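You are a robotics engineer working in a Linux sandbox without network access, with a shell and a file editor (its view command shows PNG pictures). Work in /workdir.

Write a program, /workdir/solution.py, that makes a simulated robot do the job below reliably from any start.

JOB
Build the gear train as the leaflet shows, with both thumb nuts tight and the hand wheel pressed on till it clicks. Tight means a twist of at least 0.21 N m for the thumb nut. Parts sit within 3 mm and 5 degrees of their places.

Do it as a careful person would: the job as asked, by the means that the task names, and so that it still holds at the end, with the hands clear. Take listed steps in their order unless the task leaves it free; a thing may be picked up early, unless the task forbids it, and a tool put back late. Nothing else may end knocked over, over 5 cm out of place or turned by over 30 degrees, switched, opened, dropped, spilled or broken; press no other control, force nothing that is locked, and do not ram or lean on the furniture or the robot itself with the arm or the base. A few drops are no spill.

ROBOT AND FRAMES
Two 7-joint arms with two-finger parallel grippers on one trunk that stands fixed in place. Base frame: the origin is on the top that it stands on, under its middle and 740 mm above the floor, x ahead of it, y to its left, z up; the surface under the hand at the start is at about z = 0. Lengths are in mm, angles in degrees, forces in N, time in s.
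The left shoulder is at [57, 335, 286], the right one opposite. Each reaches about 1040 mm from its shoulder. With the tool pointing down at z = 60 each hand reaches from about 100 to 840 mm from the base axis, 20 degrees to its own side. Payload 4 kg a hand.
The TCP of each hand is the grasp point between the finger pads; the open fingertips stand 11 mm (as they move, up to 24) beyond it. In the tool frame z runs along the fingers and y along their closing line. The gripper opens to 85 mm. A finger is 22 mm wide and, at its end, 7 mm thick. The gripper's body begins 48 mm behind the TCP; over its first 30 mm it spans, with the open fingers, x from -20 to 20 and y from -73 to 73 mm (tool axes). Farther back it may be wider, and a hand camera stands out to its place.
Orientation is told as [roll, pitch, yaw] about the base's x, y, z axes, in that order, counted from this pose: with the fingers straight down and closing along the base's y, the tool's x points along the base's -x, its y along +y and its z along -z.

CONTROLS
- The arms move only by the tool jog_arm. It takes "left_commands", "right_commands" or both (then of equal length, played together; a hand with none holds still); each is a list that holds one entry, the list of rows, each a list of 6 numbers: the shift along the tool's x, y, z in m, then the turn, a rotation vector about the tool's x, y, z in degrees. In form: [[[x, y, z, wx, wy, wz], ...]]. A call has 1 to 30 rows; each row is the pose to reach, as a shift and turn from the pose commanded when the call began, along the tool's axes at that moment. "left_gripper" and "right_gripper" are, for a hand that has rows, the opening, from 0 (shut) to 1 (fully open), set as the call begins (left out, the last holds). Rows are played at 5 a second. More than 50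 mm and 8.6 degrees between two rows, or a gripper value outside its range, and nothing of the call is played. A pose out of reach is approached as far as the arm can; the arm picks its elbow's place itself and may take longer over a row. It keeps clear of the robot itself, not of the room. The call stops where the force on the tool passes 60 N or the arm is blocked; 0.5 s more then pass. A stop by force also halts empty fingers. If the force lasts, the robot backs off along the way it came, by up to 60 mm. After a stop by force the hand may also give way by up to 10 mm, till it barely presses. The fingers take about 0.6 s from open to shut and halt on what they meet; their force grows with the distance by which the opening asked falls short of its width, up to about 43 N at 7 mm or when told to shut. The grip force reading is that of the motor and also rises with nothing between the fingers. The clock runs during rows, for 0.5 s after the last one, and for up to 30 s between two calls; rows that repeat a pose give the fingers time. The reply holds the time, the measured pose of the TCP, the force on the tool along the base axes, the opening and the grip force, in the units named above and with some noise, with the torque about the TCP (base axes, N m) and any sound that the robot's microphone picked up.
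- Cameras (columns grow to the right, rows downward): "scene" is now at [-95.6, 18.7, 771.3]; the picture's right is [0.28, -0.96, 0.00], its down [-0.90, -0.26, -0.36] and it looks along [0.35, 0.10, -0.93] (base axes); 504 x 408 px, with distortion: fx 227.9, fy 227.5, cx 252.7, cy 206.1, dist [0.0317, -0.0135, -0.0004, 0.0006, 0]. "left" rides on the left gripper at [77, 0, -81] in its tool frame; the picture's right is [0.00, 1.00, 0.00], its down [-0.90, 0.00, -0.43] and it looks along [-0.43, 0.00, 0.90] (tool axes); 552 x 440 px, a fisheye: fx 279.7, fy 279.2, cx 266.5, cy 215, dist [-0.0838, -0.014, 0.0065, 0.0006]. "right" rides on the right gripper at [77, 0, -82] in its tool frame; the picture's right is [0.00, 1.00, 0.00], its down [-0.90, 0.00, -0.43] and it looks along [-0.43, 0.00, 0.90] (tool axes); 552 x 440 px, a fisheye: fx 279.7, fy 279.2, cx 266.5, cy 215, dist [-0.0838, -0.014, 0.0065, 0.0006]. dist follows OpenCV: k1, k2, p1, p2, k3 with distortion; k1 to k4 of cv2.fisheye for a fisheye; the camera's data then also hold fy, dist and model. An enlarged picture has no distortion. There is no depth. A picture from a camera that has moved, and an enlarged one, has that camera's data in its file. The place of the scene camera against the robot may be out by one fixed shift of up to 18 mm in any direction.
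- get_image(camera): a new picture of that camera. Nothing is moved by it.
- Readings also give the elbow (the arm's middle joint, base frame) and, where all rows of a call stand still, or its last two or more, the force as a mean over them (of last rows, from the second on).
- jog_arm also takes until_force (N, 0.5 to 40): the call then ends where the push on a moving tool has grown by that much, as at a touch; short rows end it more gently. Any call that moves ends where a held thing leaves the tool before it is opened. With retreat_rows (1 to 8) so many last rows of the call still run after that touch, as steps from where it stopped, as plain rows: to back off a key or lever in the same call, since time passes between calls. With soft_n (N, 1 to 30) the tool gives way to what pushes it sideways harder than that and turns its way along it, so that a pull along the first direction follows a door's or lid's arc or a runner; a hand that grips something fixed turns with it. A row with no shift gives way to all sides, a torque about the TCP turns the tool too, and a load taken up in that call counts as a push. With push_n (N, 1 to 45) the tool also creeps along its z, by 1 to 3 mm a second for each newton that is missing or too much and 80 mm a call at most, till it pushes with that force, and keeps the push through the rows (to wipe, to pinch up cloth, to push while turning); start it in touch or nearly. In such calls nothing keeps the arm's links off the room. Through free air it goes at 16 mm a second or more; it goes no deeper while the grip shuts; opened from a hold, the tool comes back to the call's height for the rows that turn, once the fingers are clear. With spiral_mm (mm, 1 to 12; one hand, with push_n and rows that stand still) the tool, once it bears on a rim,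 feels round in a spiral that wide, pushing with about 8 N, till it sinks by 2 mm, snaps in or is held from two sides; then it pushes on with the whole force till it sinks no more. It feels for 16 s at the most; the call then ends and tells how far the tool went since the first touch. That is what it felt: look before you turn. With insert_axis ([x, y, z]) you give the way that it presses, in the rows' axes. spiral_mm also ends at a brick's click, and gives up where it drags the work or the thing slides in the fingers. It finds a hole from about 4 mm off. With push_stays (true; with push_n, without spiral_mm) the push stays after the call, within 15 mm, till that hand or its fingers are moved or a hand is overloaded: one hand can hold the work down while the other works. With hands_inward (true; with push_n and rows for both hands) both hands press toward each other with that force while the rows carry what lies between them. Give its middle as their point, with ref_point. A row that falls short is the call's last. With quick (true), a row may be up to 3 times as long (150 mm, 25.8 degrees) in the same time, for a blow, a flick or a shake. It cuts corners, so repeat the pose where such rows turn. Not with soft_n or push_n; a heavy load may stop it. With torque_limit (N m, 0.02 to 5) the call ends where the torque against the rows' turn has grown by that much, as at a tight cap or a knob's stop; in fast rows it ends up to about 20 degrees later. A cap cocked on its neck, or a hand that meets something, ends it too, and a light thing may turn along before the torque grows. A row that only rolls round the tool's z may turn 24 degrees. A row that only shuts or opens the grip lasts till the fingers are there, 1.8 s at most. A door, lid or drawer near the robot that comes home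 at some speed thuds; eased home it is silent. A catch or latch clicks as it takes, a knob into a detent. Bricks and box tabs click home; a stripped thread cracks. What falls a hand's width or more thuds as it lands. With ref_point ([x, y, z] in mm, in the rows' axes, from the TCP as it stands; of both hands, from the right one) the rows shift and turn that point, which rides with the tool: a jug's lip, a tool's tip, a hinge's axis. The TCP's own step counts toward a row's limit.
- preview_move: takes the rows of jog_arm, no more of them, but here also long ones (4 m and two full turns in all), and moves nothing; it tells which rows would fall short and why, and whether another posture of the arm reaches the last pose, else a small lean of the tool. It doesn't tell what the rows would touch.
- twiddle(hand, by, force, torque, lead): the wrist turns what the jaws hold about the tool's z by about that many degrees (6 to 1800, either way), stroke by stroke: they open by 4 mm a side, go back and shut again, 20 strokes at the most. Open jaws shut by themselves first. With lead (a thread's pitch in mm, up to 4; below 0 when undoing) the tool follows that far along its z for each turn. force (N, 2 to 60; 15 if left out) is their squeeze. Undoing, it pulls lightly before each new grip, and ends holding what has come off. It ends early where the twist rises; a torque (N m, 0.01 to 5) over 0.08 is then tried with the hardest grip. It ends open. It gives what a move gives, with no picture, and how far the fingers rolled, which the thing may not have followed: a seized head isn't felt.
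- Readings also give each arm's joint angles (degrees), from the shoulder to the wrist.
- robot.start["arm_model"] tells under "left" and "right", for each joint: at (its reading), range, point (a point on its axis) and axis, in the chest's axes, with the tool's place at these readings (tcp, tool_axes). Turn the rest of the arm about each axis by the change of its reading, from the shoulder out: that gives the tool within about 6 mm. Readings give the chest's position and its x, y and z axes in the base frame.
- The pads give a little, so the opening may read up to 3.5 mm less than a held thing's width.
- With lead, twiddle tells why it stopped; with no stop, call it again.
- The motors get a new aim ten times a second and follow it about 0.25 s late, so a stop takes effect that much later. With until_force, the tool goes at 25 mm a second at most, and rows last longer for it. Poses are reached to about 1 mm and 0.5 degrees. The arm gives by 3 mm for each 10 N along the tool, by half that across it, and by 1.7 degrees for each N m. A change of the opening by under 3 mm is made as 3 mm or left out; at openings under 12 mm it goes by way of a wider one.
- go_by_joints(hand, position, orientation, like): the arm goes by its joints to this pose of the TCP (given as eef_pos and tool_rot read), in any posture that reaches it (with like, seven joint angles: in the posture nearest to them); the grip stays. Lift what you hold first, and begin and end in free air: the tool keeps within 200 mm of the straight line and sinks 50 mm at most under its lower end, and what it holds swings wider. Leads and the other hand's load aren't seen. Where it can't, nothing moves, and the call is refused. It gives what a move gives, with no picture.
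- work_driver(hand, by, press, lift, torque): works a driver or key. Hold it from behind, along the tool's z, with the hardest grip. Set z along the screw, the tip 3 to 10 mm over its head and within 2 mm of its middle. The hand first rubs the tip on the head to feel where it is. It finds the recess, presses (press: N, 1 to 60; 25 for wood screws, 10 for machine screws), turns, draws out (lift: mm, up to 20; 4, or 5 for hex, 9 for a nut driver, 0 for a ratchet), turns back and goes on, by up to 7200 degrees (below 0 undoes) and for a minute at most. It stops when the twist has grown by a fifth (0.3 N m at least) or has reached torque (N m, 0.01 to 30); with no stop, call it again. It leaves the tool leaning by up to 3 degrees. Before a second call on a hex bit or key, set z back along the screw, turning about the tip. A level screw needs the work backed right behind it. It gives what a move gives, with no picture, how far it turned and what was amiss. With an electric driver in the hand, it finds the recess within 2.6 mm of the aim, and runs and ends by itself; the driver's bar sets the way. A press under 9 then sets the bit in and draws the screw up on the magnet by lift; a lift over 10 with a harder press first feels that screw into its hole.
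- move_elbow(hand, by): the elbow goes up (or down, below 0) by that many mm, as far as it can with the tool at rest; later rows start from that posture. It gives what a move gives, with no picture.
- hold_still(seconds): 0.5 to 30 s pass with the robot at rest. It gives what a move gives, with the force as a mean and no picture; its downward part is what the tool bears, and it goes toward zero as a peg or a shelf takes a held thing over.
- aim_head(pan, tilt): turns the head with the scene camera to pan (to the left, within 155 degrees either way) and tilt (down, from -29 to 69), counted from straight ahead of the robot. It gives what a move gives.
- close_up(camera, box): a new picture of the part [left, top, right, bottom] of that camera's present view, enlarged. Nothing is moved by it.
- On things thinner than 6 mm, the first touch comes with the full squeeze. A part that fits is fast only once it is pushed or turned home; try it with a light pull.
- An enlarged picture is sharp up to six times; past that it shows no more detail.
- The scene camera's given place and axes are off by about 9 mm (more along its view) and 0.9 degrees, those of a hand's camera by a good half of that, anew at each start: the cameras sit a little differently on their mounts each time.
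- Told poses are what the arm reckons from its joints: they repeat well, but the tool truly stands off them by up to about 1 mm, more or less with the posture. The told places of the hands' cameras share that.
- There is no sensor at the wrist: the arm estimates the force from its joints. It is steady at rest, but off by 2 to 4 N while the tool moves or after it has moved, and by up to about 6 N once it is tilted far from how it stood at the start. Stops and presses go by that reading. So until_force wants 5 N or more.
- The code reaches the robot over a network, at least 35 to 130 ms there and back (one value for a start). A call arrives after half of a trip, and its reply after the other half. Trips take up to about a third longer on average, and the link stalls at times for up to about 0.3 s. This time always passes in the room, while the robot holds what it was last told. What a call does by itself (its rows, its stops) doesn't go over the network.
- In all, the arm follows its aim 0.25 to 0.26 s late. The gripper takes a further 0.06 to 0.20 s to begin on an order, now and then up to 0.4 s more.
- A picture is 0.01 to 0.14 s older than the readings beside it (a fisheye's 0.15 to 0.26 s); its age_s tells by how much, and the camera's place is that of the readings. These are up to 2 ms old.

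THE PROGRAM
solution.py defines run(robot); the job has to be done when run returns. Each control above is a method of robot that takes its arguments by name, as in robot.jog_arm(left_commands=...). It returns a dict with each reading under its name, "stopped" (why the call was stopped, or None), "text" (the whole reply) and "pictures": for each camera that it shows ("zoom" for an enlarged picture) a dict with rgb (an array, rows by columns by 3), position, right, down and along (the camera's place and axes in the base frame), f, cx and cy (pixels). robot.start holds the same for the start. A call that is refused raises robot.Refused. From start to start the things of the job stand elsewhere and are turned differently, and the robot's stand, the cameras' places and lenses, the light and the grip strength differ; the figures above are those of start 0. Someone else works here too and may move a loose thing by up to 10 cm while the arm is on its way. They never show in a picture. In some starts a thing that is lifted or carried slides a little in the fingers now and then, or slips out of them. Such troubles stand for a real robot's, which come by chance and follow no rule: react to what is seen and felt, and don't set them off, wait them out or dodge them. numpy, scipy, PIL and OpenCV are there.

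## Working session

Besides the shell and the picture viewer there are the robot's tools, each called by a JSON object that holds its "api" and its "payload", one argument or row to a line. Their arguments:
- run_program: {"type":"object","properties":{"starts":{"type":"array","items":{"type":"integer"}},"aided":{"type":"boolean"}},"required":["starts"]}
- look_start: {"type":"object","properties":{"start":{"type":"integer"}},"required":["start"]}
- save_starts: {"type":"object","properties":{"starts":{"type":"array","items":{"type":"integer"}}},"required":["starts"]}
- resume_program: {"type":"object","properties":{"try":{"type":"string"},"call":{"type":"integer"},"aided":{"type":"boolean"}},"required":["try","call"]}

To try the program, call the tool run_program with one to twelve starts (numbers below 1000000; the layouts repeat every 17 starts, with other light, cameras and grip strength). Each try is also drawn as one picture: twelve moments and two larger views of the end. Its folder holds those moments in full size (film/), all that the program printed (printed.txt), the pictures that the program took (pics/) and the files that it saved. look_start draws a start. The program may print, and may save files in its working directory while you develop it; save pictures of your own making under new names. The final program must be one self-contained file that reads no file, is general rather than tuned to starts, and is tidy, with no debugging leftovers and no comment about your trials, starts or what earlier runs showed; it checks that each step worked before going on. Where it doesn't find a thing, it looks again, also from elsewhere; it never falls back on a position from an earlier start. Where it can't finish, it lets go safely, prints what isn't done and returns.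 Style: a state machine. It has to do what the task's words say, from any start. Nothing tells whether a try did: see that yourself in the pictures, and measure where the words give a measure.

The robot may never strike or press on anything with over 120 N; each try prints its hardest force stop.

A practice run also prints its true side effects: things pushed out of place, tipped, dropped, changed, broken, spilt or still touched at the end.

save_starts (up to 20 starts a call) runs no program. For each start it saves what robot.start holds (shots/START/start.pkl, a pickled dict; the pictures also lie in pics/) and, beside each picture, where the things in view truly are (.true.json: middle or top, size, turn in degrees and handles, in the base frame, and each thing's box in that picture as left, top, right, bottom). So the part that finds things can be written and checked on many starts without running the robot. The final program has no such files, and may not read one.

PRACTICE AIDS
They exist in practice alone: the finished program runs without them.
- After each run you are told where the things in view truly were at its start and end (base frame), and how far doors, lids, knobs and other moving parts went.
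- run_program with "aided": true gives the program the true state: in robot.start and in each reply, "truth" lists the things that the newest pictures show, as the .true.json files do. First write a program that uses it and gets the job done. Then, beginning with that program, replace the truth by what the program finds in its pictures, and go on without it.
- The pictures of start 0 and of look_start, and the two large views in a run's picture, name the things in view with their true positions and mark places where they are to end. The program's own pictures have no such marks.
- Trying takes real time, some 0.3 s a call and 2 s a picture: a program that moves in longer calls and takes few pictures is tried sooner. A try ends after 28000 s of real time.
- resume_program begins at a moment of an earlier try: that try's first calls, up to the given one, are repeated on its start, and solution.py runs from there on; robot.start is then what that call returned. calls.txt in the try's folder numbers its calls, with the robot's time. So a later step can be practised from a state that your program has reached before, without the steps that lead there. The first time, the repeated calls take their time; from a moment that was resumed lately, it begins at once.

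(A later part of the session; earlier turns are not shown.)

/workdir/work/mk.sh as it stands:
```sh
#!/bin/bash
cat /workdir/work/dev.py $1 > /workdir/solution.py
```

```bash
cd /workdir; for d in runs/014*; do echo $d; grep -c preview $d/detail.txt; grep -E 'SLIDE|END' $d/detail.txt | cut -c1-220; done; f(){ sed -E "s/F\[[^]]*\]//; s/\{'[a-z]*_gripper[^}]*\}//" | cut -c1-200; }; grep -B5 'left the tool' runs/014_start28/detail.txt | head -7 | f; echo; sed -n '/^CHOOSE_GRASP yellow/,/^RECOVER/p' runs/014_start20/detail.txt | head -24 | f; grep 'plan ' runs/014_start2[07]/detail.txt; grep -h preview runs/014*/detail.txt | sed -E 's/row [0-9, ]+//g; s/short by.*//' | sort | uniq -c; for s in 22 27; do sed -n '/^SEAT/,/^INSPECT/p' runs/014_start$s/detail.txt | grep -E 'SEAT|until|spiral' | f | sed -E 's/row [0-9]+ .*commanded p/TOUCH/' | cut -c1-190; done
```

```text
runs/014_start20
90
END cpu 3.70710543
runs/014_start22
0
END cpu 2.44820261
runs/014_start27
8
END cpu 4.515623126
runs/014_start28
92
  215 380.3 r [321.1 204.3 136.1  71.4  -0.2] w0.0 F[-1.4  1.1  0.5]  stopped in row 5 (right hand): the held thi ['heard: thud'] | [291.0, 250.0, 11.0] rel [ 34.1 -42.7 125.1] tilt 83 z [-3.0, 25.0] !!SLIDE
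END cpu 7.128376876
  210 373.6 r [258.  217.4  38.1 105.    0. ] w34.4  {'until_force': 9.0}   | [258.0, 217.0, 21.0] rel [-0.4 -0.  17.1] tilt 0 z [0.0, 43.0]
  211 375.5 r [257.9 217.5  38.3 105.    0. ] w18.0     | [258.0, 217.0, 21.0] rel [-0.5  0.1 17.3] tilt 0 z [0.0, 43.0]
  212 377.3 r [257.9 216.3 137.9 105.    0.3] w17.3     | [258.0, 216.0, 121.0] rel [-0.4 -0.1 16.9] tilt 1 z [99.0, 142.0]
CARRY long pillar cpu 7
  215 380.3 r [321.1 204.3 136.1  71.4  -0.2] w0.0   stopped in row 5 (right hand): the held thi ['heard: thud'] | [291.0, 250.0, 11.0] rel [ 34.1 -42.7 125.1] tilt 83 z [-3.0, 25.0] !!SLIDE
SETBACK the right arm was stopped in row 5 (right hand): the held thing left the tool; the commanded pose is now the measured one

CHOOSE_GRASP yellow gear cpu 1
  89 146.3 r [ 281.7 -117.5  302.8  -50.5    0.2] w28.8     | [243.0, 577.0, 20.0] rel [-561.5 -411.9  280.8] tilt 0 z [0.0, 40.0]
  90 150.8 r [ 115.5 -645.5  340.5  -80.     0. ] w28.8     | [243.0, 577.0, 20.0] rel [-1181.8  -337.3   321.1] tilt 0 z [0.0, 40.0]
  plan left [243. 577.   0.] 60 0.0 -75 [165. -10.   0.]
APPROACH yellow gear cpu 2
  91 154.2 l [242.6 577.1 127.9  60.1  -0.2] w30.9     | [243.0, 577.0, 20.0] rel [  0.5   0.2 107.9] tilt 0 z [0.0, 40.0]
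  94 156.3 l [243.6 576.7 123.1  60.1   0.2] w30.9     | [243.0, 577.0, 20.0] rel [ -0.4  -0.5 103.1] tilt 0 z [0.0, 40.0]
  95 159.5 l [243.8 576.8  75.8  60.1   0.2] w30.9  {'until_force': 9.0}   | [243.0, 577.0, 20.0] rel [-0.4 -0.7 55.8] tilt 0 z [0.0, 40.0]
GRASP yellow gear cpu 2
  98 161.7 l [242.6 577.2  75.8  60.1   0.2] w30.9     | [243.0, 577.0, 20.0] rel [-0.2  0.5 55.8] tilt 0 z [0.0, 40.0]
  99 164.0 l [242.9 576.6  46.6  59.6  -0.2] w30.9  {'until_force': 9.0}   | [243.0, 577.0, 20.0] rel [ 0.5 -0.2 26.6] tilt 0 z [0.0, 40.0]
  100 165.8 l [243.  576.7  46.7  59.6  -0.1] w14.7     | [243.0, 577.0, 20.0] rel [ 0.3 -0.2 26.7] tilt 0 z [0.0, 40.0]
  101 167.6 l [242.5 576.2 143.7  60.1   0. ] w14.7     | [243.0, 577.0, 117.0] rel [ 0.9 -0.  26.7] tilt 0 z [97.0, 137.0]
CARRY yellow gear cpu 2
     preview left hand would fall short: row 5 (row 5: joint 1 at its end (1 is at the shoulder); short by 113.0 mm and 0.0 degrees; another posture of the arm reaches the last pose)
     preview left hand would fall short: row 5 (row 5: joint 1 at its end (1 is at the shoulder); short by 115.0 mm and 0.0 degrees; another posture of the arm reaches the last pose)
     preview left hand would fall short: row 4, 5 (row 4: joint 1 at its end (1 is at the shoulder); short by 54.0 mm and 30.0 degrees; another posture of the arm reaches the last pos
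     preview left hand would fall short: row 4, 5 (row 4: joint 1 at its end (1 is at the shoulder); short by 54.0 mm and 30.0 degrees; another posture of the arm reaches the last pos
     preview left hand would fall short: row 5 (row 5: joint 1 at its end (1 is at the shoulder); short by 112.0 mm and 0.0 degrees; another posture of the arm reaches the last pose)
     preview left hand would fall short: row 5 (row 5: joint 1 at its end (1 is at the shoulder); short by 112.0 mm and 0.0 degrees; another posture of the arm reaches the last pose)
     preview left hand would fall short: row 5 (row 5: joint 1 at its end (1 is at the shoulder); short by 112.0 mm and 34.0 degrees; another posture of the arm reaches the last pose)
     preview left hand would fall short: row 5 (row 5: joint 1 at its end (1 is at the shoulder); short by 112.0 mm and 34.0 degrees; another posture of the arm reaches the last pose)
     preview left hand would fall short: row 5 (row 5: joint 1 at its end (1 is at the shoulder); short by 113.0 mm and 0.0 degrees; another posture of the arm reaches the last pose)
     preview left hand would fall short: row 4, 5 (row 4: joint 1 at its end (1 is at the shoulder); short by 38.0 mm and 17.0 degrees; another posture of the arm reaches the last pos
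runs/014_start20/detail.txt:  plan right [329. 368.   0.] 75 10.0 90 [105. 140.   0.]
runs/014_start20/detail.txt:  plan right [105. 140.   0.] 90 0.0 90 None
runs/014_start20/detail.txt:  plan left [243. 577.   0.] 60 0.0 -75 [165. -10.   0.]
runs/014_start20/detail.txt:  plan left [240. 576.   0.] 60 0.0 -75 [165. -10.   0.]
runs/014_start20/detail.txt:  plan left [240. 576.   0.] 60 0.0 -75 [165. -10.   0.]
runs/014_start27/detail.txt:  plan left [502. 298.   0.] 0 0.0 45 None
runs/014_start27/detail.txt:  plan left [474. 354.   0.] 0 0.0 45 None
runs/014_start27/detail.txt:  plan right [233. 219.   0.] 75 0.0 45 None
runs/014_start27/detail.txt:  plan right [498. 159.   0.] 45 0.0 45 None
runs/014_start27/detail.txt:  plan right [238. 407.   0.] 75 20.0 75 [237.3 315.    0. ]
runs/014_start27/detail.txt:  plan right [237.3 315.    0. ] 75 0.0 45 None
runs/014_start27/detail.txt:  plan right [136.  41.   0.] 75 0.0 45 None
runs/014_start27/detail.txt:  plan right [437.  53.   0.] 120 0.0 45 None
runs/014_start27/detail.txt:  plan left [  18. -114.    0.] -120 0.0 -135 None
    174      preview left hand would fall short: (: joint 1 at its end (1 is at the shoulder); 
     16      preview left hand would fall short: (: the arm would meet the robot's body; 
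SEAT red gear cpu 1
  71 109.1 r [262.4 -85.5  48.6 135.   -0.1] w14.0  {'until_force': 9.0}   | [263.0, -86.0, 32.0] rel [-0.7  0.1 16.6] tilt 0 z [12.0, 52.0]
SEAT yellow gear cpu 1
  95 142.3 r [ 287.3 -110.2   65.8  -44.8    0.3] w14.0  {'until_force': 9.0} ow 15 (right hand): the force on the tool changed by as much as was asked; the commanded p  | [288.0, -111.0, 40
  97 145.0 r [ 287.5 -110.6   65.5  -32.9   -0. ] w14.0  {'until_force': 9.0} TOUCH  | [288.0, -111.0, 40.0] rel [ 
  99 148.3 r [ 287.7 -110.1   58.   -56.9    0.2] w14.0  {'until_force': 9.0}   | [288.0, -111.0, 32.0] rel [ 0.8  0.1 26. ] tilt 0 z [12.0, 52.0]
SEAT short spacer cpu 1
  126 189.8 l [ 313.5 -136.9   87.8  -45.1   -0.3] w14.8  {'until_force': 9.0}  TOUCH  | [314.0, -137.0, 67.0] rel [
  127 196.7 l [ 312.9 -136.2   37.8  -44.9   -0.1] w14.8  {'push_n': 10, 'spiral_mm': 3} stopped in row 5 (left hand): it sank and bears again, or is hel ['the left tool went since the first
  128 198.5 l [ 312.7 -136.2   57.8  -44.9   -0.1] w14.8  {'until_force': 9.0}   | [313.0, -136.0, 37.0] rel [ 0.1 -0.3 20.8] tilt 0 z [32.0, 42.0]
SEAT green gear cpu 2
  153 241.0 r [ 312.9 -136.    67.5  -45.2   -0.1] w14.0  {'until_force': 9.0}   | [313.0, -136.0, 37.0] rel [ 0.1 -0.1 30.5] tilt 1 z [22.0, 53.0]
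SEAT blue pinion cpu 2
  175 270.3 r [ 339.1 -161.9   85.4  -45.     0.3] w12.0  {'until_force': 9.0} ow 11 (right hand): the force on the tool changed by as much as was asked; the commanded p  | [339.0, -162.0, 5
  177 273.2 r [ 339.4 -161.7   77.9  -33.1   -0.3] w12.0  {'until_force': 9.0}   | [339.0, -162.0, 44.0] rel [ 0.   0.4 33.9] tilt 1 z [12.0, 76.0]
SEAT long pillar cpu 2
  200 306.3 r [232.2 -54.5 110.6 134.9   0. ] w16.8  {'until_force': 9.0} TOUCH  | [233.0, -56.0, 93.0] rel [-1.6 -
  201 311.4 r [229.6 -54.1  97.5 135.   -0.3] w16.8  {'push_n': 10, 'spiral_mm': 3} stopped in row 5 (right hand): it sank and bears again, or is hel ['the right tool went since the first to
  202 312.5 r [229.8 -53.9  97.5 135.   -0.2] w16.8  {'until_force': 9.0} TOUCH  | [231.0, -55.0, 80.0] rel [-1.6  
  203 317.7 r [230.  -53.3  48.5 134.9  -0.2] w16.8  {'push_n': 10, 'spiral_mm': 3} stopped in row 5 (right hand): it sank and bears again, or is hel ['the right tool went since the first to
  204 318.6 r [230.2 -53.3  48.5 134.9  -0.2] w16.8  {'until_force': 9.0}   | [231.0, -55.0, 31.0] rel [-1.7 -0.6 17.5] tilt 0 z [10.0, 53.0]
SEAT long pillar cpu 2
  226 348.0 r [ 370.1 -192.5   98.   -45.1    0.1] w18.1  {'until_force': 9.0} TOUCH  | [370.0, -193.0, 80.0] rel [
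  227 355.9 r [ 369.1 -192.5   49.   -45.3    1.1] w18.1  {'push_n': 10, 'spiral_mm': 3} stopped in row 5 (right hand): it sank and bears again, or is hel ['the right tool went since the fir
  228 356.9 r [ 369.2 -192.4   49.   -45.3    1. ] w18.1  {'until_force': 9.0}   | [370.0, -193.0, 32.0] rel [ 0.7 -0.  17. ] tilt 1 z [10.0, 53.0]
SEAT red gear cpu 1
  84 138.7 l [339.  161.7  49.7  45.   -0.3] w14.7  {'until_force': 9.0} TOUCH  | [339.0, 162.0, 32.0] rel [ 0.3 -0
SEAT yellow gear cpu 2
  111 182.0 r [313.9 137.   65.7  44.8   0. ] w14.1  {'until_force': 9.0} ow 15 (right hand): the force on the tool changed by as much as was asked; the commanded p  | [313.0, 136.0, 40.0] r
  113 185.1 r [314.  137.2  57.9  57.3   0.1] w14.1  {'until_force': 9.0}   | [314.0, 136.0, 32.0] rel [-1.1  0.6 25.9] tilt 0 z [12.0, 52.0]
SEAT short spacer cpu 2
  136 215.0 r [288.  111.1  57.8  44.7  -0.1] w14.7  {'until_force': 9.0}   | [288.0, 111.0, 37.0] rel [-0.   0.1 20.8] tilt 1 z [32.0, 42.0]
SEAT green gear cpu 3
  180 272.2 r [288.  111.5  75.4  45.1   0. ] w14.1  {'until_force': 9.0} ow 12 (right hand): the force on the tool changed by as much as was asked; the commanded p  | [288.0, 111.0, 45.0] r
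  182 275.1 r [288.2 111.6  67.4  56.9   0. ] w14.1  {'until_force': 9.0}   | [288.0, 111.0, 37.0] rel [-0.6  0.2 30.4] tilt 0 z [22.0, 52.0]
SEAT blue pinion cpu 3
  204 301.3 r [262.4  86.   85.5  44.9  -0.1] w12.0  {'until_force': 9.0} ow 11 (right hand): the force on the tool changed by as much as was asked; the commanded p  | [262.0, 86.0, 52.0] re
  206 304.2 r [262.9  86.2  77.8  56.8  -0.4] w12.0  {'until_force': 9.0}   | [263.0, 86.0, 44.0] rel [ 0.1  0.3 33.8] tilt 0 z [12.0, 76.0]
SEAT long pillar cpu 3
  229 335.9 r [370.3 193.4  49.2  45.1   0.2] w18.1  {'until_force': 9.0}   | [370.0, 193.0, 31.0] rel [-0.6  0.  18.2] tilt 0 z [10.0, 53.0]
SEAT long pillar cpu 4
  256 383.2 l [ 232.7   55.2  111.3 -135.1    0.1] w18.1  {'until_force': 9.0}  TOUCH  | [233.0, 56.0, 93.0] rel [-0
  257 391.0 l [ 230.3   53.9   49.  -135.2    0.1] w18.1  {'push_n': 10, 'spiral_mm': 3} stopped in row 5 (left hand): it sank and bears again, or is hel ['the left tool went since the first
  258 391.9 l [ 230.3   53.9   49.  -135.2    0.1] w18.1  {'until_force': 9.0}   | [231.0, 54.0, 31.0] rel [-0.6 -0.5 18. ] tilt 0 z [10.0, 53.0]
```

```bash
cd /workdir; ls -la . src dev work; cat mk.sh
```

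```text
.:
total 88
drwxr-xr-x  9 agent agent  4096 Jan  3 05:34 .
drwxr-xr-x 22 root  root   4096 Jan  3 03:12 ..
drwxr-xr-x  2 agent agent  4096 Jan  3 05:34 dev
-rwxr-xr-x  1 agent agent   380 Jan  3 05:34 mk.sh
drwxr-xr-x  2 agent agent  4096 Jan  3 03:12 pics
drwxr-xr-x 22 agent agent  4096 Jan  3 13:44 runs
drwxr-xr-x 37 agent agent  4096 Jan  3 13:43 shots
-rw-r--r--  1 agent agent 43581 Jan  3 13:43 solution.py
drwxr-xr-x  2 agent agent  4096 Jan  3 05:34 src
drwxr-xr-x  3 agent agent  4096 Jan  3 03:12 start0
drwxr-xr-x  2 agent agent  4096 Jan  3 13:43 work

dev:
total 20
drwxr-xr-x 2 agent agent 4096 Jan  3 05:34 .
drwxr-xr-x 9 agent agent 4096 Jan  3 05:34 ..
-rw-r--r-- 1 agent agent 5042 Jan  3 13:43 aid.py
-rw-r--r-- 1 agent agent 3124 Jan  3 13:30 log.py

src:
total 52
drwxr-xr-x 2 agent agent 4096 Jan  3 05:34 .
drwxr-xr-x 9 agent agent 4096 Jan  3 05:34 ..
-rw-r--r-- 1 agent agent 5162 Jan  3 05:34 10_model.py
-rw-r--r-- 1 agent agent 3032 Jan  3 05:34 20_view.py
-rw-r--r-- 1 agent agent 7576 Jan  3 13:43 30_arm.py
-rw-r--r-- 1 agent agent 5314 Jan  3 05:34 40_room.py
-rw-r--r-- 1 agent agent 7342 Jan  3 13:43 50_plan.py
-rw-r--r-- 1 agent agent 6989 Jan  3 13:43 70_task.py

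work:
total 8000
drwxr-xr-x 2 agent agent    4096 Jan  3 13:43 .
drwxr-xr-x 9 agent agent    4096 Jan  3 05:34 ..
-rw-r--r-- 1 agent agent    1610 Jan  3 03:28 cal1.py
-rw-r--r-- 1 agent agent    1412 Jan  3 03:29 cal2.py
-rw-r--r-- 1 agent agent    1576 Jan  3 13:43 col.py
-rw-r--r-- 1 agent agent    4101 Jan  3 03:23 dev.py
-rw-r--r-- 1 agent agent     849 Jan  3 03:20 e1.py
-rw-r--r-- 1 agent agent    1187 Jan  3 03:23 e2.py
-rw-r--r-- 1 agent agent    1156 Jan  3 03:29 e3.py
-rw-r--r-- 1 agent agent     940 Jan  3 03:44 e4.py
-rw-r--r-- 1 agent agent    4505 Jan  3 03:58 e5.py
-rw-r--r-- 1 agent agent     869 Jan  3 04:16 e6.py
-rw-r--r-- 1 agent agent    5437 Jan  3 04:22 e7.py
-rw-r--r-- 1 agent agent 2221422 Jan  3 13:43 m.png
-rw-r--r-- 1 agent agent 2629640 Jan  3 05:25 m1.png
-rw-r--r-- 1 agent agent 3230482 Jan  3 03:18 m2.png
-rw-r--r-- 1 agent agent     176 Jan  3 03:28 m3r.npy
-rw-r--r-- 1 agent agent     176 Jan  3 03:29 m3r_b.npy
-rw-r--r-- 1 agent agent    1348 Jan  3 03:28 meas.py
-rw-r--r-- 1 agent agent     940 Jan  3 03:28 meas2.py
-rw-r--r-- 1 agent agent     930 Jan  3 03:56 meas3.py
-rw-r--r-- 1 agent agent     384 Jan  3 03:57 meas4.py
-rwxr-xr-x 1 agent agent      63 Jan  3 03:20 mk.sh
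-rw-r--r-- 1 agent agent     871 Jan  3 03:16 mont.py
-rw-r--r-- 1 agent agent    2310 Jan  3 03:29 vis.py
#!/bin/bash
# mk.sh aid | log | final
cd /workdir
case $1 in
 aid) cat src/[1-5]*.py src/7*.py dev/aid.py dev/log.py > solution.py;;
 log) cat src/*.py dev/states.py dev/log.py $2 > solution.py;;
 final) cat src/*.py > solution.py;;
esac
python3 -m pyflakes solution.py 2>/dev/null | head; python3 -c "import ast;ast.parse(open('/workdir/solution.py').read())"; wc -l solution.py
```

```bash
cd /workdir; cat src/10_model.py src/20_view.py
```

```text
"""Builds the gear train of the leaflet with a two-armed robot, as a state machine.

Lengths are in mm, angles in degrees and forces in N, all in the robot's base frame.
A hand pose is (x, y, z, heading, lean): the heading points to the hand's camera side,
and the lean tips the fingers toward that side. A placement is (x, y, z, yaw).
"""
import itertools
import math
from dataclasses import dataclass, field

import cv2
import numpy as np
from scipy.ndimage import gaussian_filter1d, map_coordinates
from scipy.optimize import least_squares
from scipy.spatial.transform import Rotation

# ---------------------------------------------------------------------------- the kit


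@dataclass(frozen=True)
class Kind:
    name: str
    colour: str
    profile: tuple      # (radius, bottom, top) of each round section, from the foot up
    width: float        # across the place where it is held
    grip: float         # height of the fingertips over its foot while it is held

    @property
    def height(self):
        return max(top for _, _, top in self.profile)

    @property
    def radius(self):
        return max(radius for radius, _, _ in self.profile)


RED = Kind("red gear", "red", ((24, 0, 10), (7.5, 10, 40)), 15, 14)
YELLOW = Kind("yellow gear", "yellow", ((12, 0, 10), (24, 10, 20), (7.5, 20, 40)), 15, 22)
GREEN = Kind("green gear", "green", ((12, 0, 10), (24, 10, 20), (7.5, 20, 30)), 15, 21.5)
SPACER = Kind("short spacer", "pale", ((7.5, 0, 10),), 15, 1.8)
PINION = Kind("blue pinion", "blue", ((7.5, 0, 40), (12, 20, 30), (6, 40, 64)), 12, 42)
PILLAR = Kind("long pillar", "black", ((9, 0, 43),), 18, 15)
BRIDGE = Kind("bearing bridge", "pale", ((13, 0, 6),), 26, -3)
NUT = Kind("thumb nut", "orange", ((13.5, 0, 15),), 28, 2.5)
WHEEL = Kind("hand wheel", "purple", ((17.5, 6, 22),), 35, 6)


@dataclass(frozen=True)
class Step:
    kind: Kind
    station: float      # along the row of pins
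    seat: float         # height of the part's foot once it is home
    entry: float        # height of its foot where it meets its pin
    let_go: float       # height of its foot at which the hand is done lowering it
    meshes: bool = False


STEPS = (
    Step(RED, -54, 12, 63, 12),
    Step(YELLOW, -18, 12, 63, 12, meshes=True),
    Step(SPACER, 18, 12, 63, 33),
    Step(GREEN, 18, 22, 63, 22, meshes=True),
    Step(PINION, 54, 12, 46, 12, meshes=True),
    Step(PILLAR, -98, 10, 73, 10),
    Step(PILLAR, 98, 10, 73, 10),
    Step(BRIDGE, 0, 53, 76, 53),
    Step(NUT, -98, 59, 73, 66),
    Step(NUT, 98, 59, 73, 66),
    Step(WHEEL, 54, 66, 76, 67),
)

PLATE_HALF = (127.5, 46.0)
PLATE_TOP = 10.0
TRAIN_TOP = 88.0
BRIDGE_HALF = (112.0, 13.0)
BRIDGE_HOLES = (-98.0, -54.0, -18.0, 18.0, 98.0)
BRIDGE_RING = 54.0
STAND_OFFSET = 85.0         # from the row of pins to the bridge on its stand
STAND_TOP = 16.0
RACK_OFFSET = (220.0, 28.0, 0.0)    # of the small plate with pegs
RACK_HALF = (71.0, 17.0)
RACK_TOP = 6.0
LEAFLET_HALF_WIDTH = 210.0
LEAFLET_DEPTH = 193.0
LEAFLET_RIDGE = (134.0, 265.0)  # behind and above the middle of its front edge
TOOTH_HEIGHT = 10.0
THREAD_LEAD = 1.25

# ---------------------------------------------------------------------------- geometry

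TOOL_DOWN = np.diag([-1.0, 1.0, -1.0])
UP = np.array([0.0, 0.0, 1.0])


class Setback(Exception):
    """An action did not go as planned."""


def wrap(angle):
    return (angle + 180.0) % 360.0 - 180.0


def direction(angle):
    return np.array([math.cos(math.radians(angle)), math.sin(math.radians(angle)), 0.0])


def bearing(vector):
    vector = np.asarray(vector)
    return np.degrees(np.arctan2(vector[..., 1], vector[..., 0]))


def distance(a, b):
    """Distance as seen from above."""
    return math.hypot(a[0] - b[0], a[1] - b[1])


def to_base(placement, points):
    """Points given in a placed thing's own frame, in the base frame."""
    axes = np.array([direction(placement[3]), direction(placement[3] + 90), UP])
    return np.asarray(points, float) @ axes + placement[:3]


def to_local(placement, points):
    axes = np.array([direction(placement[3]), direction(placement[3] + 90), UP])
    return (np.asarray(points, float) - placement[:3]) @ axes.T


def attitude(poses):
    """The tool's axes (as columns) at one pose or at many."""
    poses = np.asarray(poses, float)
    angles = np.stack([poses[..., 4], poses[..., 3] + 180.0], -1)
    return Rotation.from_euler("yz", angles, degrees=True).as_matrix() @ TOOL_DOWN


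def at_height(pose, z):
    return np.array([pose[0], pose[1], z, *pose[3:]])


def subdivide(waypoints, step, turn):
    """Poses along the waypoints, without the first, at most so far apart."""
    poses = []
    for a, b in zip(waypoints, waypoints[1:]):
        change = b - a
        count = max(1, math.ceil(np.linalg.norm(change[:3]) / step),
                    math.ceil(np.linalg.norm(change[3:]) / turn))
        poses += [a + change * (i + 1) / count for i in range(count)]
    return np.array(poses)


@dataclass(eq=False)
class Part:
    kind: Kind
    foot: np.ndarray
    yaw: float = 0.0
    quality: float = 1.0

    @property
    def placement(self):
        return np.array([*self.foot, self.yaw])


# ---------------------------------------------------------------------------- pictures


class View:
    """A picture with its camera; the mount corrects the camera's told place and axes."""

    def __init__(self, picture, mount=np.zeros(6)):
        self.picture = picture
        self.rgb = picture["rgb"]
        self.focal = np.array([picture["f"], picture.get("fy", picture["f"])])
        self.centre = np.array([picture["cx"], picture["cy"]])
        u, _, vt = np.linalg.svd([picture["right"], picture["down"], picture["along"]])
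        self.told_axes = u @ vt
        self.remount(mount)

    def remount(self, mount):
        self.position = self.picture["position"] + mount[:3] @ self.told_axes
        self.axes = Rotation.from_rotvec(mount[3:], degrees=True).as_matrix().T @ self.told_axes
        return self

    def project(self, points):
        local = (np.asarray(points, float) - self.position) @ self.axes.T
        across, depth = local[..., :2], local[..., 2:]
        if self.picture.get("model") == "fisheye":
            radius = np.linalg.norm(across, axis=-1, keepdims=True) + 1e-9
            angle = np.arctan2(radius, depth)
            bent = angle * np.polyval([*self.picture["dist"][3::-1], 1.0], angle ** 2)
            return across * bent / radius * self.focal + self.centre
        return across / np.maximum(depth, 1.0) * self.focal + self.centre

    def on_level(self, pixels, z):
        """Where the rays through pixels of an enlarged picture meet a height."""
        slopes = (np.asarray(pixels, float) - self.centre) / self.focal
        rays = slopes @ self.axes[:2] + self.axes[2]
        return self.position + rays * ((z - self.position[2]) / rays[..., 2:])


def enlarge(link, name, whole, points):
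    """An enlarged picture of the part of a camera's whole view that holds the points."""
    pixels = whole.project(points)
    size = np.array(whole.rgb.shape[1::-1])
    low, high = np.clip(pixels.min(0), 0, size - 24), np.clip(pixels.max(0), 24, size)
    box = [int(edge) for edge in (*low, *np.maximum(high, low + 24))]
    return link("close_up", camera=name, box=box)["pictures"]["zoom"]


def disc(centre, radius, count=24):
    angles = np.linspace(0, 2 * np.pi, count, endpoint=False)
    return np.asarray(centre, float) + radius * np.c_[np.cos(angles), np.sin(angles), 0 * angles]


def rectangle(half, z, count=2):
    """Points round a level rectangle, so many on each side."""
    corners = np.array([(1, 1), (-1, 1), (-1, -1), (1, -1), (1, 1)]) * half
    sides = [np.linspace(a, b, count - 1, endpoint=False) for a, b in zip(corners, corners[1:])]
    return np.c_[np.concatenate(sides), np.full(4 * (count - 1), z)]


def solids(kind):
    """The convex pieces of a part, each as points in the part's own frame."""
    if kind is BRIDGE:
        return [np.concatenate([rectangle(BRIDGE_HALF, z, 7) for z in (0, kind.height)])]
    return [np.concatenate([disc((0, 0, z), radius) for z in (bottom, top)])
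            for radius, bottom, top in kind.profile]
```

```bash
cd /workdir; cat src/30_arm.py src/40_room.py
```

```text
# ---------------------------------------------------------------------------- the arms

FULL_OPENING = 85.0
PAD_HALF_WIDTH = 11.0
TRAVEL_HEIGHT = 128.0       # of the TCP, with the empty fingers over everything but the leaflet
PARK_HEIGHT = 340.0
WRIST_TURN_LIMIT = 150.0
WRIST_RANGE = (258.0, 720.0)  # from the shoulder to the wrist's centre
TOUCH_FORCE = 9.0
STILL = [0.0] * 6


def finger_reach(opening):
    """How far the fingertips stand beyond the TCP."""
    return math.sqrt(57.15 ** 2 - (opening / 2 - 6) ** 2) - 33.15


def hand_spheres(opening):
    """Spheres (x, y, z, radius) in the tool frame that cover the hand and the wrist."""
    tip, pad = finger_reach(opening), opening / 2
    finger = [(x, pad + 3.5, tip - 4, 4) for x in (-8, -3, 3, 8)]
    finger += [(x, pad + 7, tip - rise, 7.5) for x in (-5, 5) for rise in (13, 22, 31)]
    finger += [(x, pad + 12 + (42 - pad) * k, tip - 42 - 24 * k, 11 + 6 * k)
               for x in (-6, 6) for k in (0, 0.33, 0.67, 1)]
    finger += [(0, 54, -72, 23), (0, 22, -72, 27), (60, 22, -152, 31)]
    middle = [(0, 0, -112, 42), (-42, 0, -100, 26), (50, 0, -105, 25), (84, 0, -99, 27)]
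    middle += [(0, 0, -rise, 50) for rise in range(150, 311, 40)]
    return np.array(finger + [(x, -y, z, r) for x, y, z, r in finger] + middle, float)


class Link:
    """Calls the robot and keeps its newest readings."""

    def __init__(self, robot):
        self.robot = robot
        self.readings = robot.start

    def __call__(self, control, **arguments):
        try:
            reply = getattr(self.robot, control)(**arguments)
        except self.robot.Refused as refusal:
            raise Setback(f"{control} was refused: {refusal}") from refusal
        if "left_eef_pos" in reply:
            self.readings = reply
        return reply


class Arm:
    def __init__(self, link, side):
        self.link, self.side = link, side
        self.sign = 1.0 if side == "left" else -1.0
        start = link.robot.start
        model = start["arm_model"][side]
        joints = np.array(model["point"])
        self.shoulder = np.array([*joints[0, :2], joints[1, 2]]) + start["chest position"]
        self.hand_length = np.linalg.norm(model["tcp"] - joints[5])
        self.mount = np.zeros(6)    # the camera's shift and turn from where it is told to be
        self.plate = None           # the plate's placement as this arm sees it
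        self.rest = np.array([*(self.shoulder + 320 * direction(80 * self.sign))[:2],
                              PARK_HEIGHT, 80 * self.sign, 0.0])
        self.parked = False
        self.camera = start["pictures"][side]
        self.camera_pose = self.axes.T @ np.array(
            [self.camera["position"] - self.position]
            + [self.camera[axis] for axis in ("right", "down", "along")]).T

    def reading(self, name):
        return self.link.readings[f"{self.side}_{name}"]

    @property
    def position(self):
        return np.array(self.reading("eef_pos"), float)

    @property
    def axes(self):
        turn = Rotation.from_euler("xyz", self.reading("tool_rot"), degrees=True)
        return turn.as_matrix() @ TOOL_DOWN

    @property
    def opening(self):
        return self.reading("gripper_width")

    @property
    def pose(self):
        """The present pose, with its heading wound as the wrist's last joint is."""
        position, axes = self.position, self.axes
        heading = bearing(axes[:, 1]) + 90.0
        lean = math.degrees(math.asin(axes[:, 2] @ direction(heading)))
        wound = self.azimuth(position) - self.sign * self.reading("joint angles")[6]
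        return np.array([*position, wound + wrap(heading - wound), lean])

    def azimuth(self, points):
        return bearing(np.asarray(points)[..., :2] - self.shoulder[:2])

    def wound(self, point, heading, lean=0.0):
        """A pose whose heading is wound so that the wrist's last joint allows it."""
        azimuth = self.azimuth(point)
        return np.array([*point[:3], azimuth + wrap(heading - azimuth), lean])

    def wrist_turn(self, poses):
        return np.abs(np.asarray(poses)[..., 3] - self.azimuth(poses))

    def in_range(self, poses, spare=0.0):
        """A quick test of reach; the robot's own preview has the last word."""
        poses = np.atleast_2d(poses)
        wrists = poses[:, :3] - self.hand_length * attitude(poses)[:, :, 2] - self.shoulder
        spans = np.linalg.norm(wrists, axis=1)
        return bool(spans.min() > WRIST_RANGE[0] + spare and spans.max() < WRIST_RANGE[1] - spare
                    and np.linalg.norm(wrists[:, :2], axis=1).min() > 150)

    def rows(self, poses):
        axes = self.axes
        shifts = (poses[:, :3] - self.position) @ axes / 1000.0
        turns = Rotation.from_matrix(axes.T @ attitude(poses)).as_rotvec(degrees=True)
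        for before, turn in zip(turns, turns[1:]):      # keep on turning past half a turn
            whole = 360.0 * turn / (np.linalg.norm(turn) + 1e-9)
            turn += whole * round((before - turn) @ whole / 360.0 ** 2)
        return np.hstack([shifts, turns]).tolist()

    def reaches(self, waypoints):
        poses = subdivide([self.pose, *waypoints], 1000.0, 40.0)
        reply = self.link("preview_move", **{f"{self.side}_commands": [self.rows(poses)]})
        return "fall short" not in reply["text"]

    def jog(self, rows, opening=None, **options):
        options[f"{self.side}_commands"] = [rows]
        if opening is not None:
            options[f"{self.side}_gripper"] = min(1.0, opening / FULL_OPENING)
        self.parked = False
        return self.link("jog_arm", **options)

    def follow(self, waypoints, step=36.0, opening=None):
        """Moves through free air, and makes sure of having arrived."""
        poses = subdivide([self.pose, *waypoints], step, 7.5)
        for batch in np.array_split(poses, math.ceil(len(poses) / 20)):
            rows = self.rows(batch)
            reply = self.jog(rows + rows[-1:], opening)
            if reply["stopped"]:
                raise Setback(f"the {self.side} arm was {reply['stopped']}")
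            if np.linalg.norm(self.position - batch[-1, :3]) > 6:
                raise Setback(f"the {self.side} arm fell short")

    def settle(self, pose):
        """Moves to a pose nearby and trims what the arm misses it by."""
        self.follow([pose])
        for _ in range(2):
            error = pose - self.pose
            if math.hypot(*error[:2]) > 0.6 or abs(error[3]) > 0.3:
                self.follow([self.pose + 0.6 * error])

    def rise(self, z):
        if self.position[2] < z - 1:
            self.follow([at_height(self.pose, z)])

    def lower(self, z, force=TOUCH_FORCE):
        """Goes straight down to a height; tells whether a touch ended that."""
        down = self.axes.T @ UP * (z - self.position[2])
        count = min(29, max(1, math.ceil(np.linalg.norm(down) / 4)))
        rows = [[*(down * (i + 1) / count / 1000.0), 0.0, 0.0, 0.0] for i in range(count)]
        return bool(self.jog(rows + rows[-1:], until_force=force)["stopped"])

    def set_opening(self, opening):
        self.jog([STILL] * 4, opening)

    def look(self, points):
        """An enlarged view of the points from the hand's camera."""
        self.link("hold_still", seconds=0.5)
        offset, right, down, along = (self.axes @ self.camera_pose).T
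        whole = dict(self.camera, position=self.position + offset, right=right, down=down,
                     along=along)
        return View(enlarge(self.link, self.side, View(whole, self.mount), points), self.mount)


# ---------------------------------------------------------------------------- the bench

TRUNK_RADIUS = 52.0
ARM_BASE_RADIUS = 52.0


def block(centre, top, radius=0.0, half=(0.0, 0.0), yaw=0.0):
    """An upright prism over a rectangle that is grown by a radius."""
    return [centre[0], centre[1], yaw, half[0], half[1], radius, top]


def part_blocks(part, margin=3.0):
    if part.kind is BRIDGE:
        return [block(part.foot, part.foot[2] + BRIDGE.height + margin, margin, BRIDGE_HALF,
                      part.yaw)]
    return [block(part.foot, part.foot[2] + top + margin, radius * 1.1 + margin)
            for radius, _, top in part.kind.profile]


def clearances(blocks, spheres):
    """How far each sphere (x, y, z, radius) is from the nearest block."""
    x, y, yaw, half_x, half_y, radius, top = np.asarray(blocks, float).T
    cos, sin = np.cos(np.radians(yaw)), np.sin(np.radians(yaw))
    dx, dy = spheres[..., 0, None] - x, spheres[..., 1, None] - y
    beside = np.hypot(np.maximum(np.abs(dx * cos + dy * sin) - half_x, 0),
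                      np.maximum(np.abs(dy * cos - dx * sin) - half_y, 0)) - radius
    above = spheres[..., 2, None] - top
    gaps = np.hypot(np.maximum(beside, 0), np.maximum(above, 0))
    return (gaps + np.minimum(np.maximum(beside, above), 0)).min(-1) - spheres[..., 3]


def clearance(blocks, body, poses):
    """How near a body of spheres in the tool frame comes to the blocks at these poses."""
    poses = np.atleast_2d(poses)
    centres = np.einsum("pij,sj->psi", attitude(poses), body[:, :3]) + poses[:, None, :3]
    radii = np.broadcast_to(body[:, 3:], (*centres.shape[:2], 1))
    return clearances(blocks, np.concatenate([centres, radii], -1)).min()


@dataclass
class Bench:
    """Where things stand, as last seen."""

    arms: list
    plate: np.ndarray = None
    leaflet: np.ndarray = None      # the middle of its front edge; its own y runs backward
    parts: list = field(default_factory=list)   # the loose ones

    def fixture_blocks(self):
        plate, yaw = self.plate, self.plate[3]
        rack = to_base(plate, RACK_OFFSET)
        return [block(plate, PLATE_TOP + 2, 2, PLATE_HALF, yaw),
                block(plate, TRAIN_TOP + 3, 3, (112, 26), yaw),
                block(to_base(plate, (0, STAND_OFFSET, 0)), STAND_TOP + 8, 2, (72, 16), yaw),
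                block(rack, RACK_TOP + 2, 2, RACK_HALF, yaw),
                block(rack, 22, 5, (48, 0), yaw)]

    def standing_blocks(self):
        """The robot's own feet, the leaflet as a stair, and whatever lies behind the leaflet."""
        blocks = [block((0, 0), 1000, TRUNK_RADIUS)]
        blocks += [block(arm.shoulder, arm.shoulder[2], ARM_BASE_RADIUS) for arm in self.arms]
        if self.leaflet is not None:
            back, top = LEAFLET_RIDGE
            for share in np.linspace(0, 1, 14, endpoint=False):
                half = (LEAFLET_HALF_WIDTH, (LEAFLET_DEPTH - share * back) / 2)
                centre = to_base(self.leaflet, (0, LEAFLET_DEPTH - half[1], 0))
                blocks.append(block(centre, top * (share + 1 / 14) + 8, 8, half, self.leaflet[3]))
            behind = to_base(self.leaflet, (0, LEAFLET_DEPTH + 500, 0))
            blocks.append(block(behind, top, 0, (1000, 500), self.leaflet[3]))
        return blocks

    def blocks(self, without=None):
        loose = [b for part in self.parts if part is not without for b in part_blocks(part)]
        return self.standing_blocks() + self.fixture_blocks() + loose

    def give_way_to(self, arm):
        for other in self.arms:
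            if other is not arm and not other.parked:
                other.rise(TRAVEL_HEIGHT)
                self.travel(other, other.rest)
                other.parked = True

    def is_bare(self, point):
        return True

    def routes(self, arm, start, end, body, without=None):
        """Ways between two poses that keep the body clear, straight or by one corner."""
        blocks = self.blocks(without)
        least = min(4.0, clearance(blocks, body, [start, end]) - 0.5)
        spots = [start[:2], end[:2]]
        spots += [(arm.shoulder + reach * direction(arm.sign * angle))[:2]
                  for reach in range(270, 661, 65) for angle in range(-90, 91, 12)]
        corners = [arm.wound((*spot, high[2]), like[3], like[4])
                   for spot in spots for like in (end, start)
                   for high in sorted((start, end), key=lambda pose: -pose[2])]
        corners.sort(key=lambda c: round(distance(start, c) + distance(c, end) - c[2] / 4))
        ways = [[corner, end] for corner in corners if arm.wrist_turn(corner) < WRIST_TURN_LIMIT]
        for way in ([[end]] if abs(start[2] - end[2]) < 80 else []) + ways:
            poses = subdivide([start, *way], 15.0, 8.0)
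            if arm.in_range(poses) and clearance(blocks, body, poses) >= least:
                yield way

    def travel(self, arm, end, body=None, step=36.0, opening=None):
        if body is None:
            body = np.vstack([hand_spheres(width) for width in (arm.opening, opening or 0)])
        for way in itertools.islice(self.routes(arm, arm.pose, end, body), 30):
            if arm.reaches(way):
                arm.follow(way, step, opening)
                return
        raise Setback(f"no clear way for the {arm.side} arm")
```

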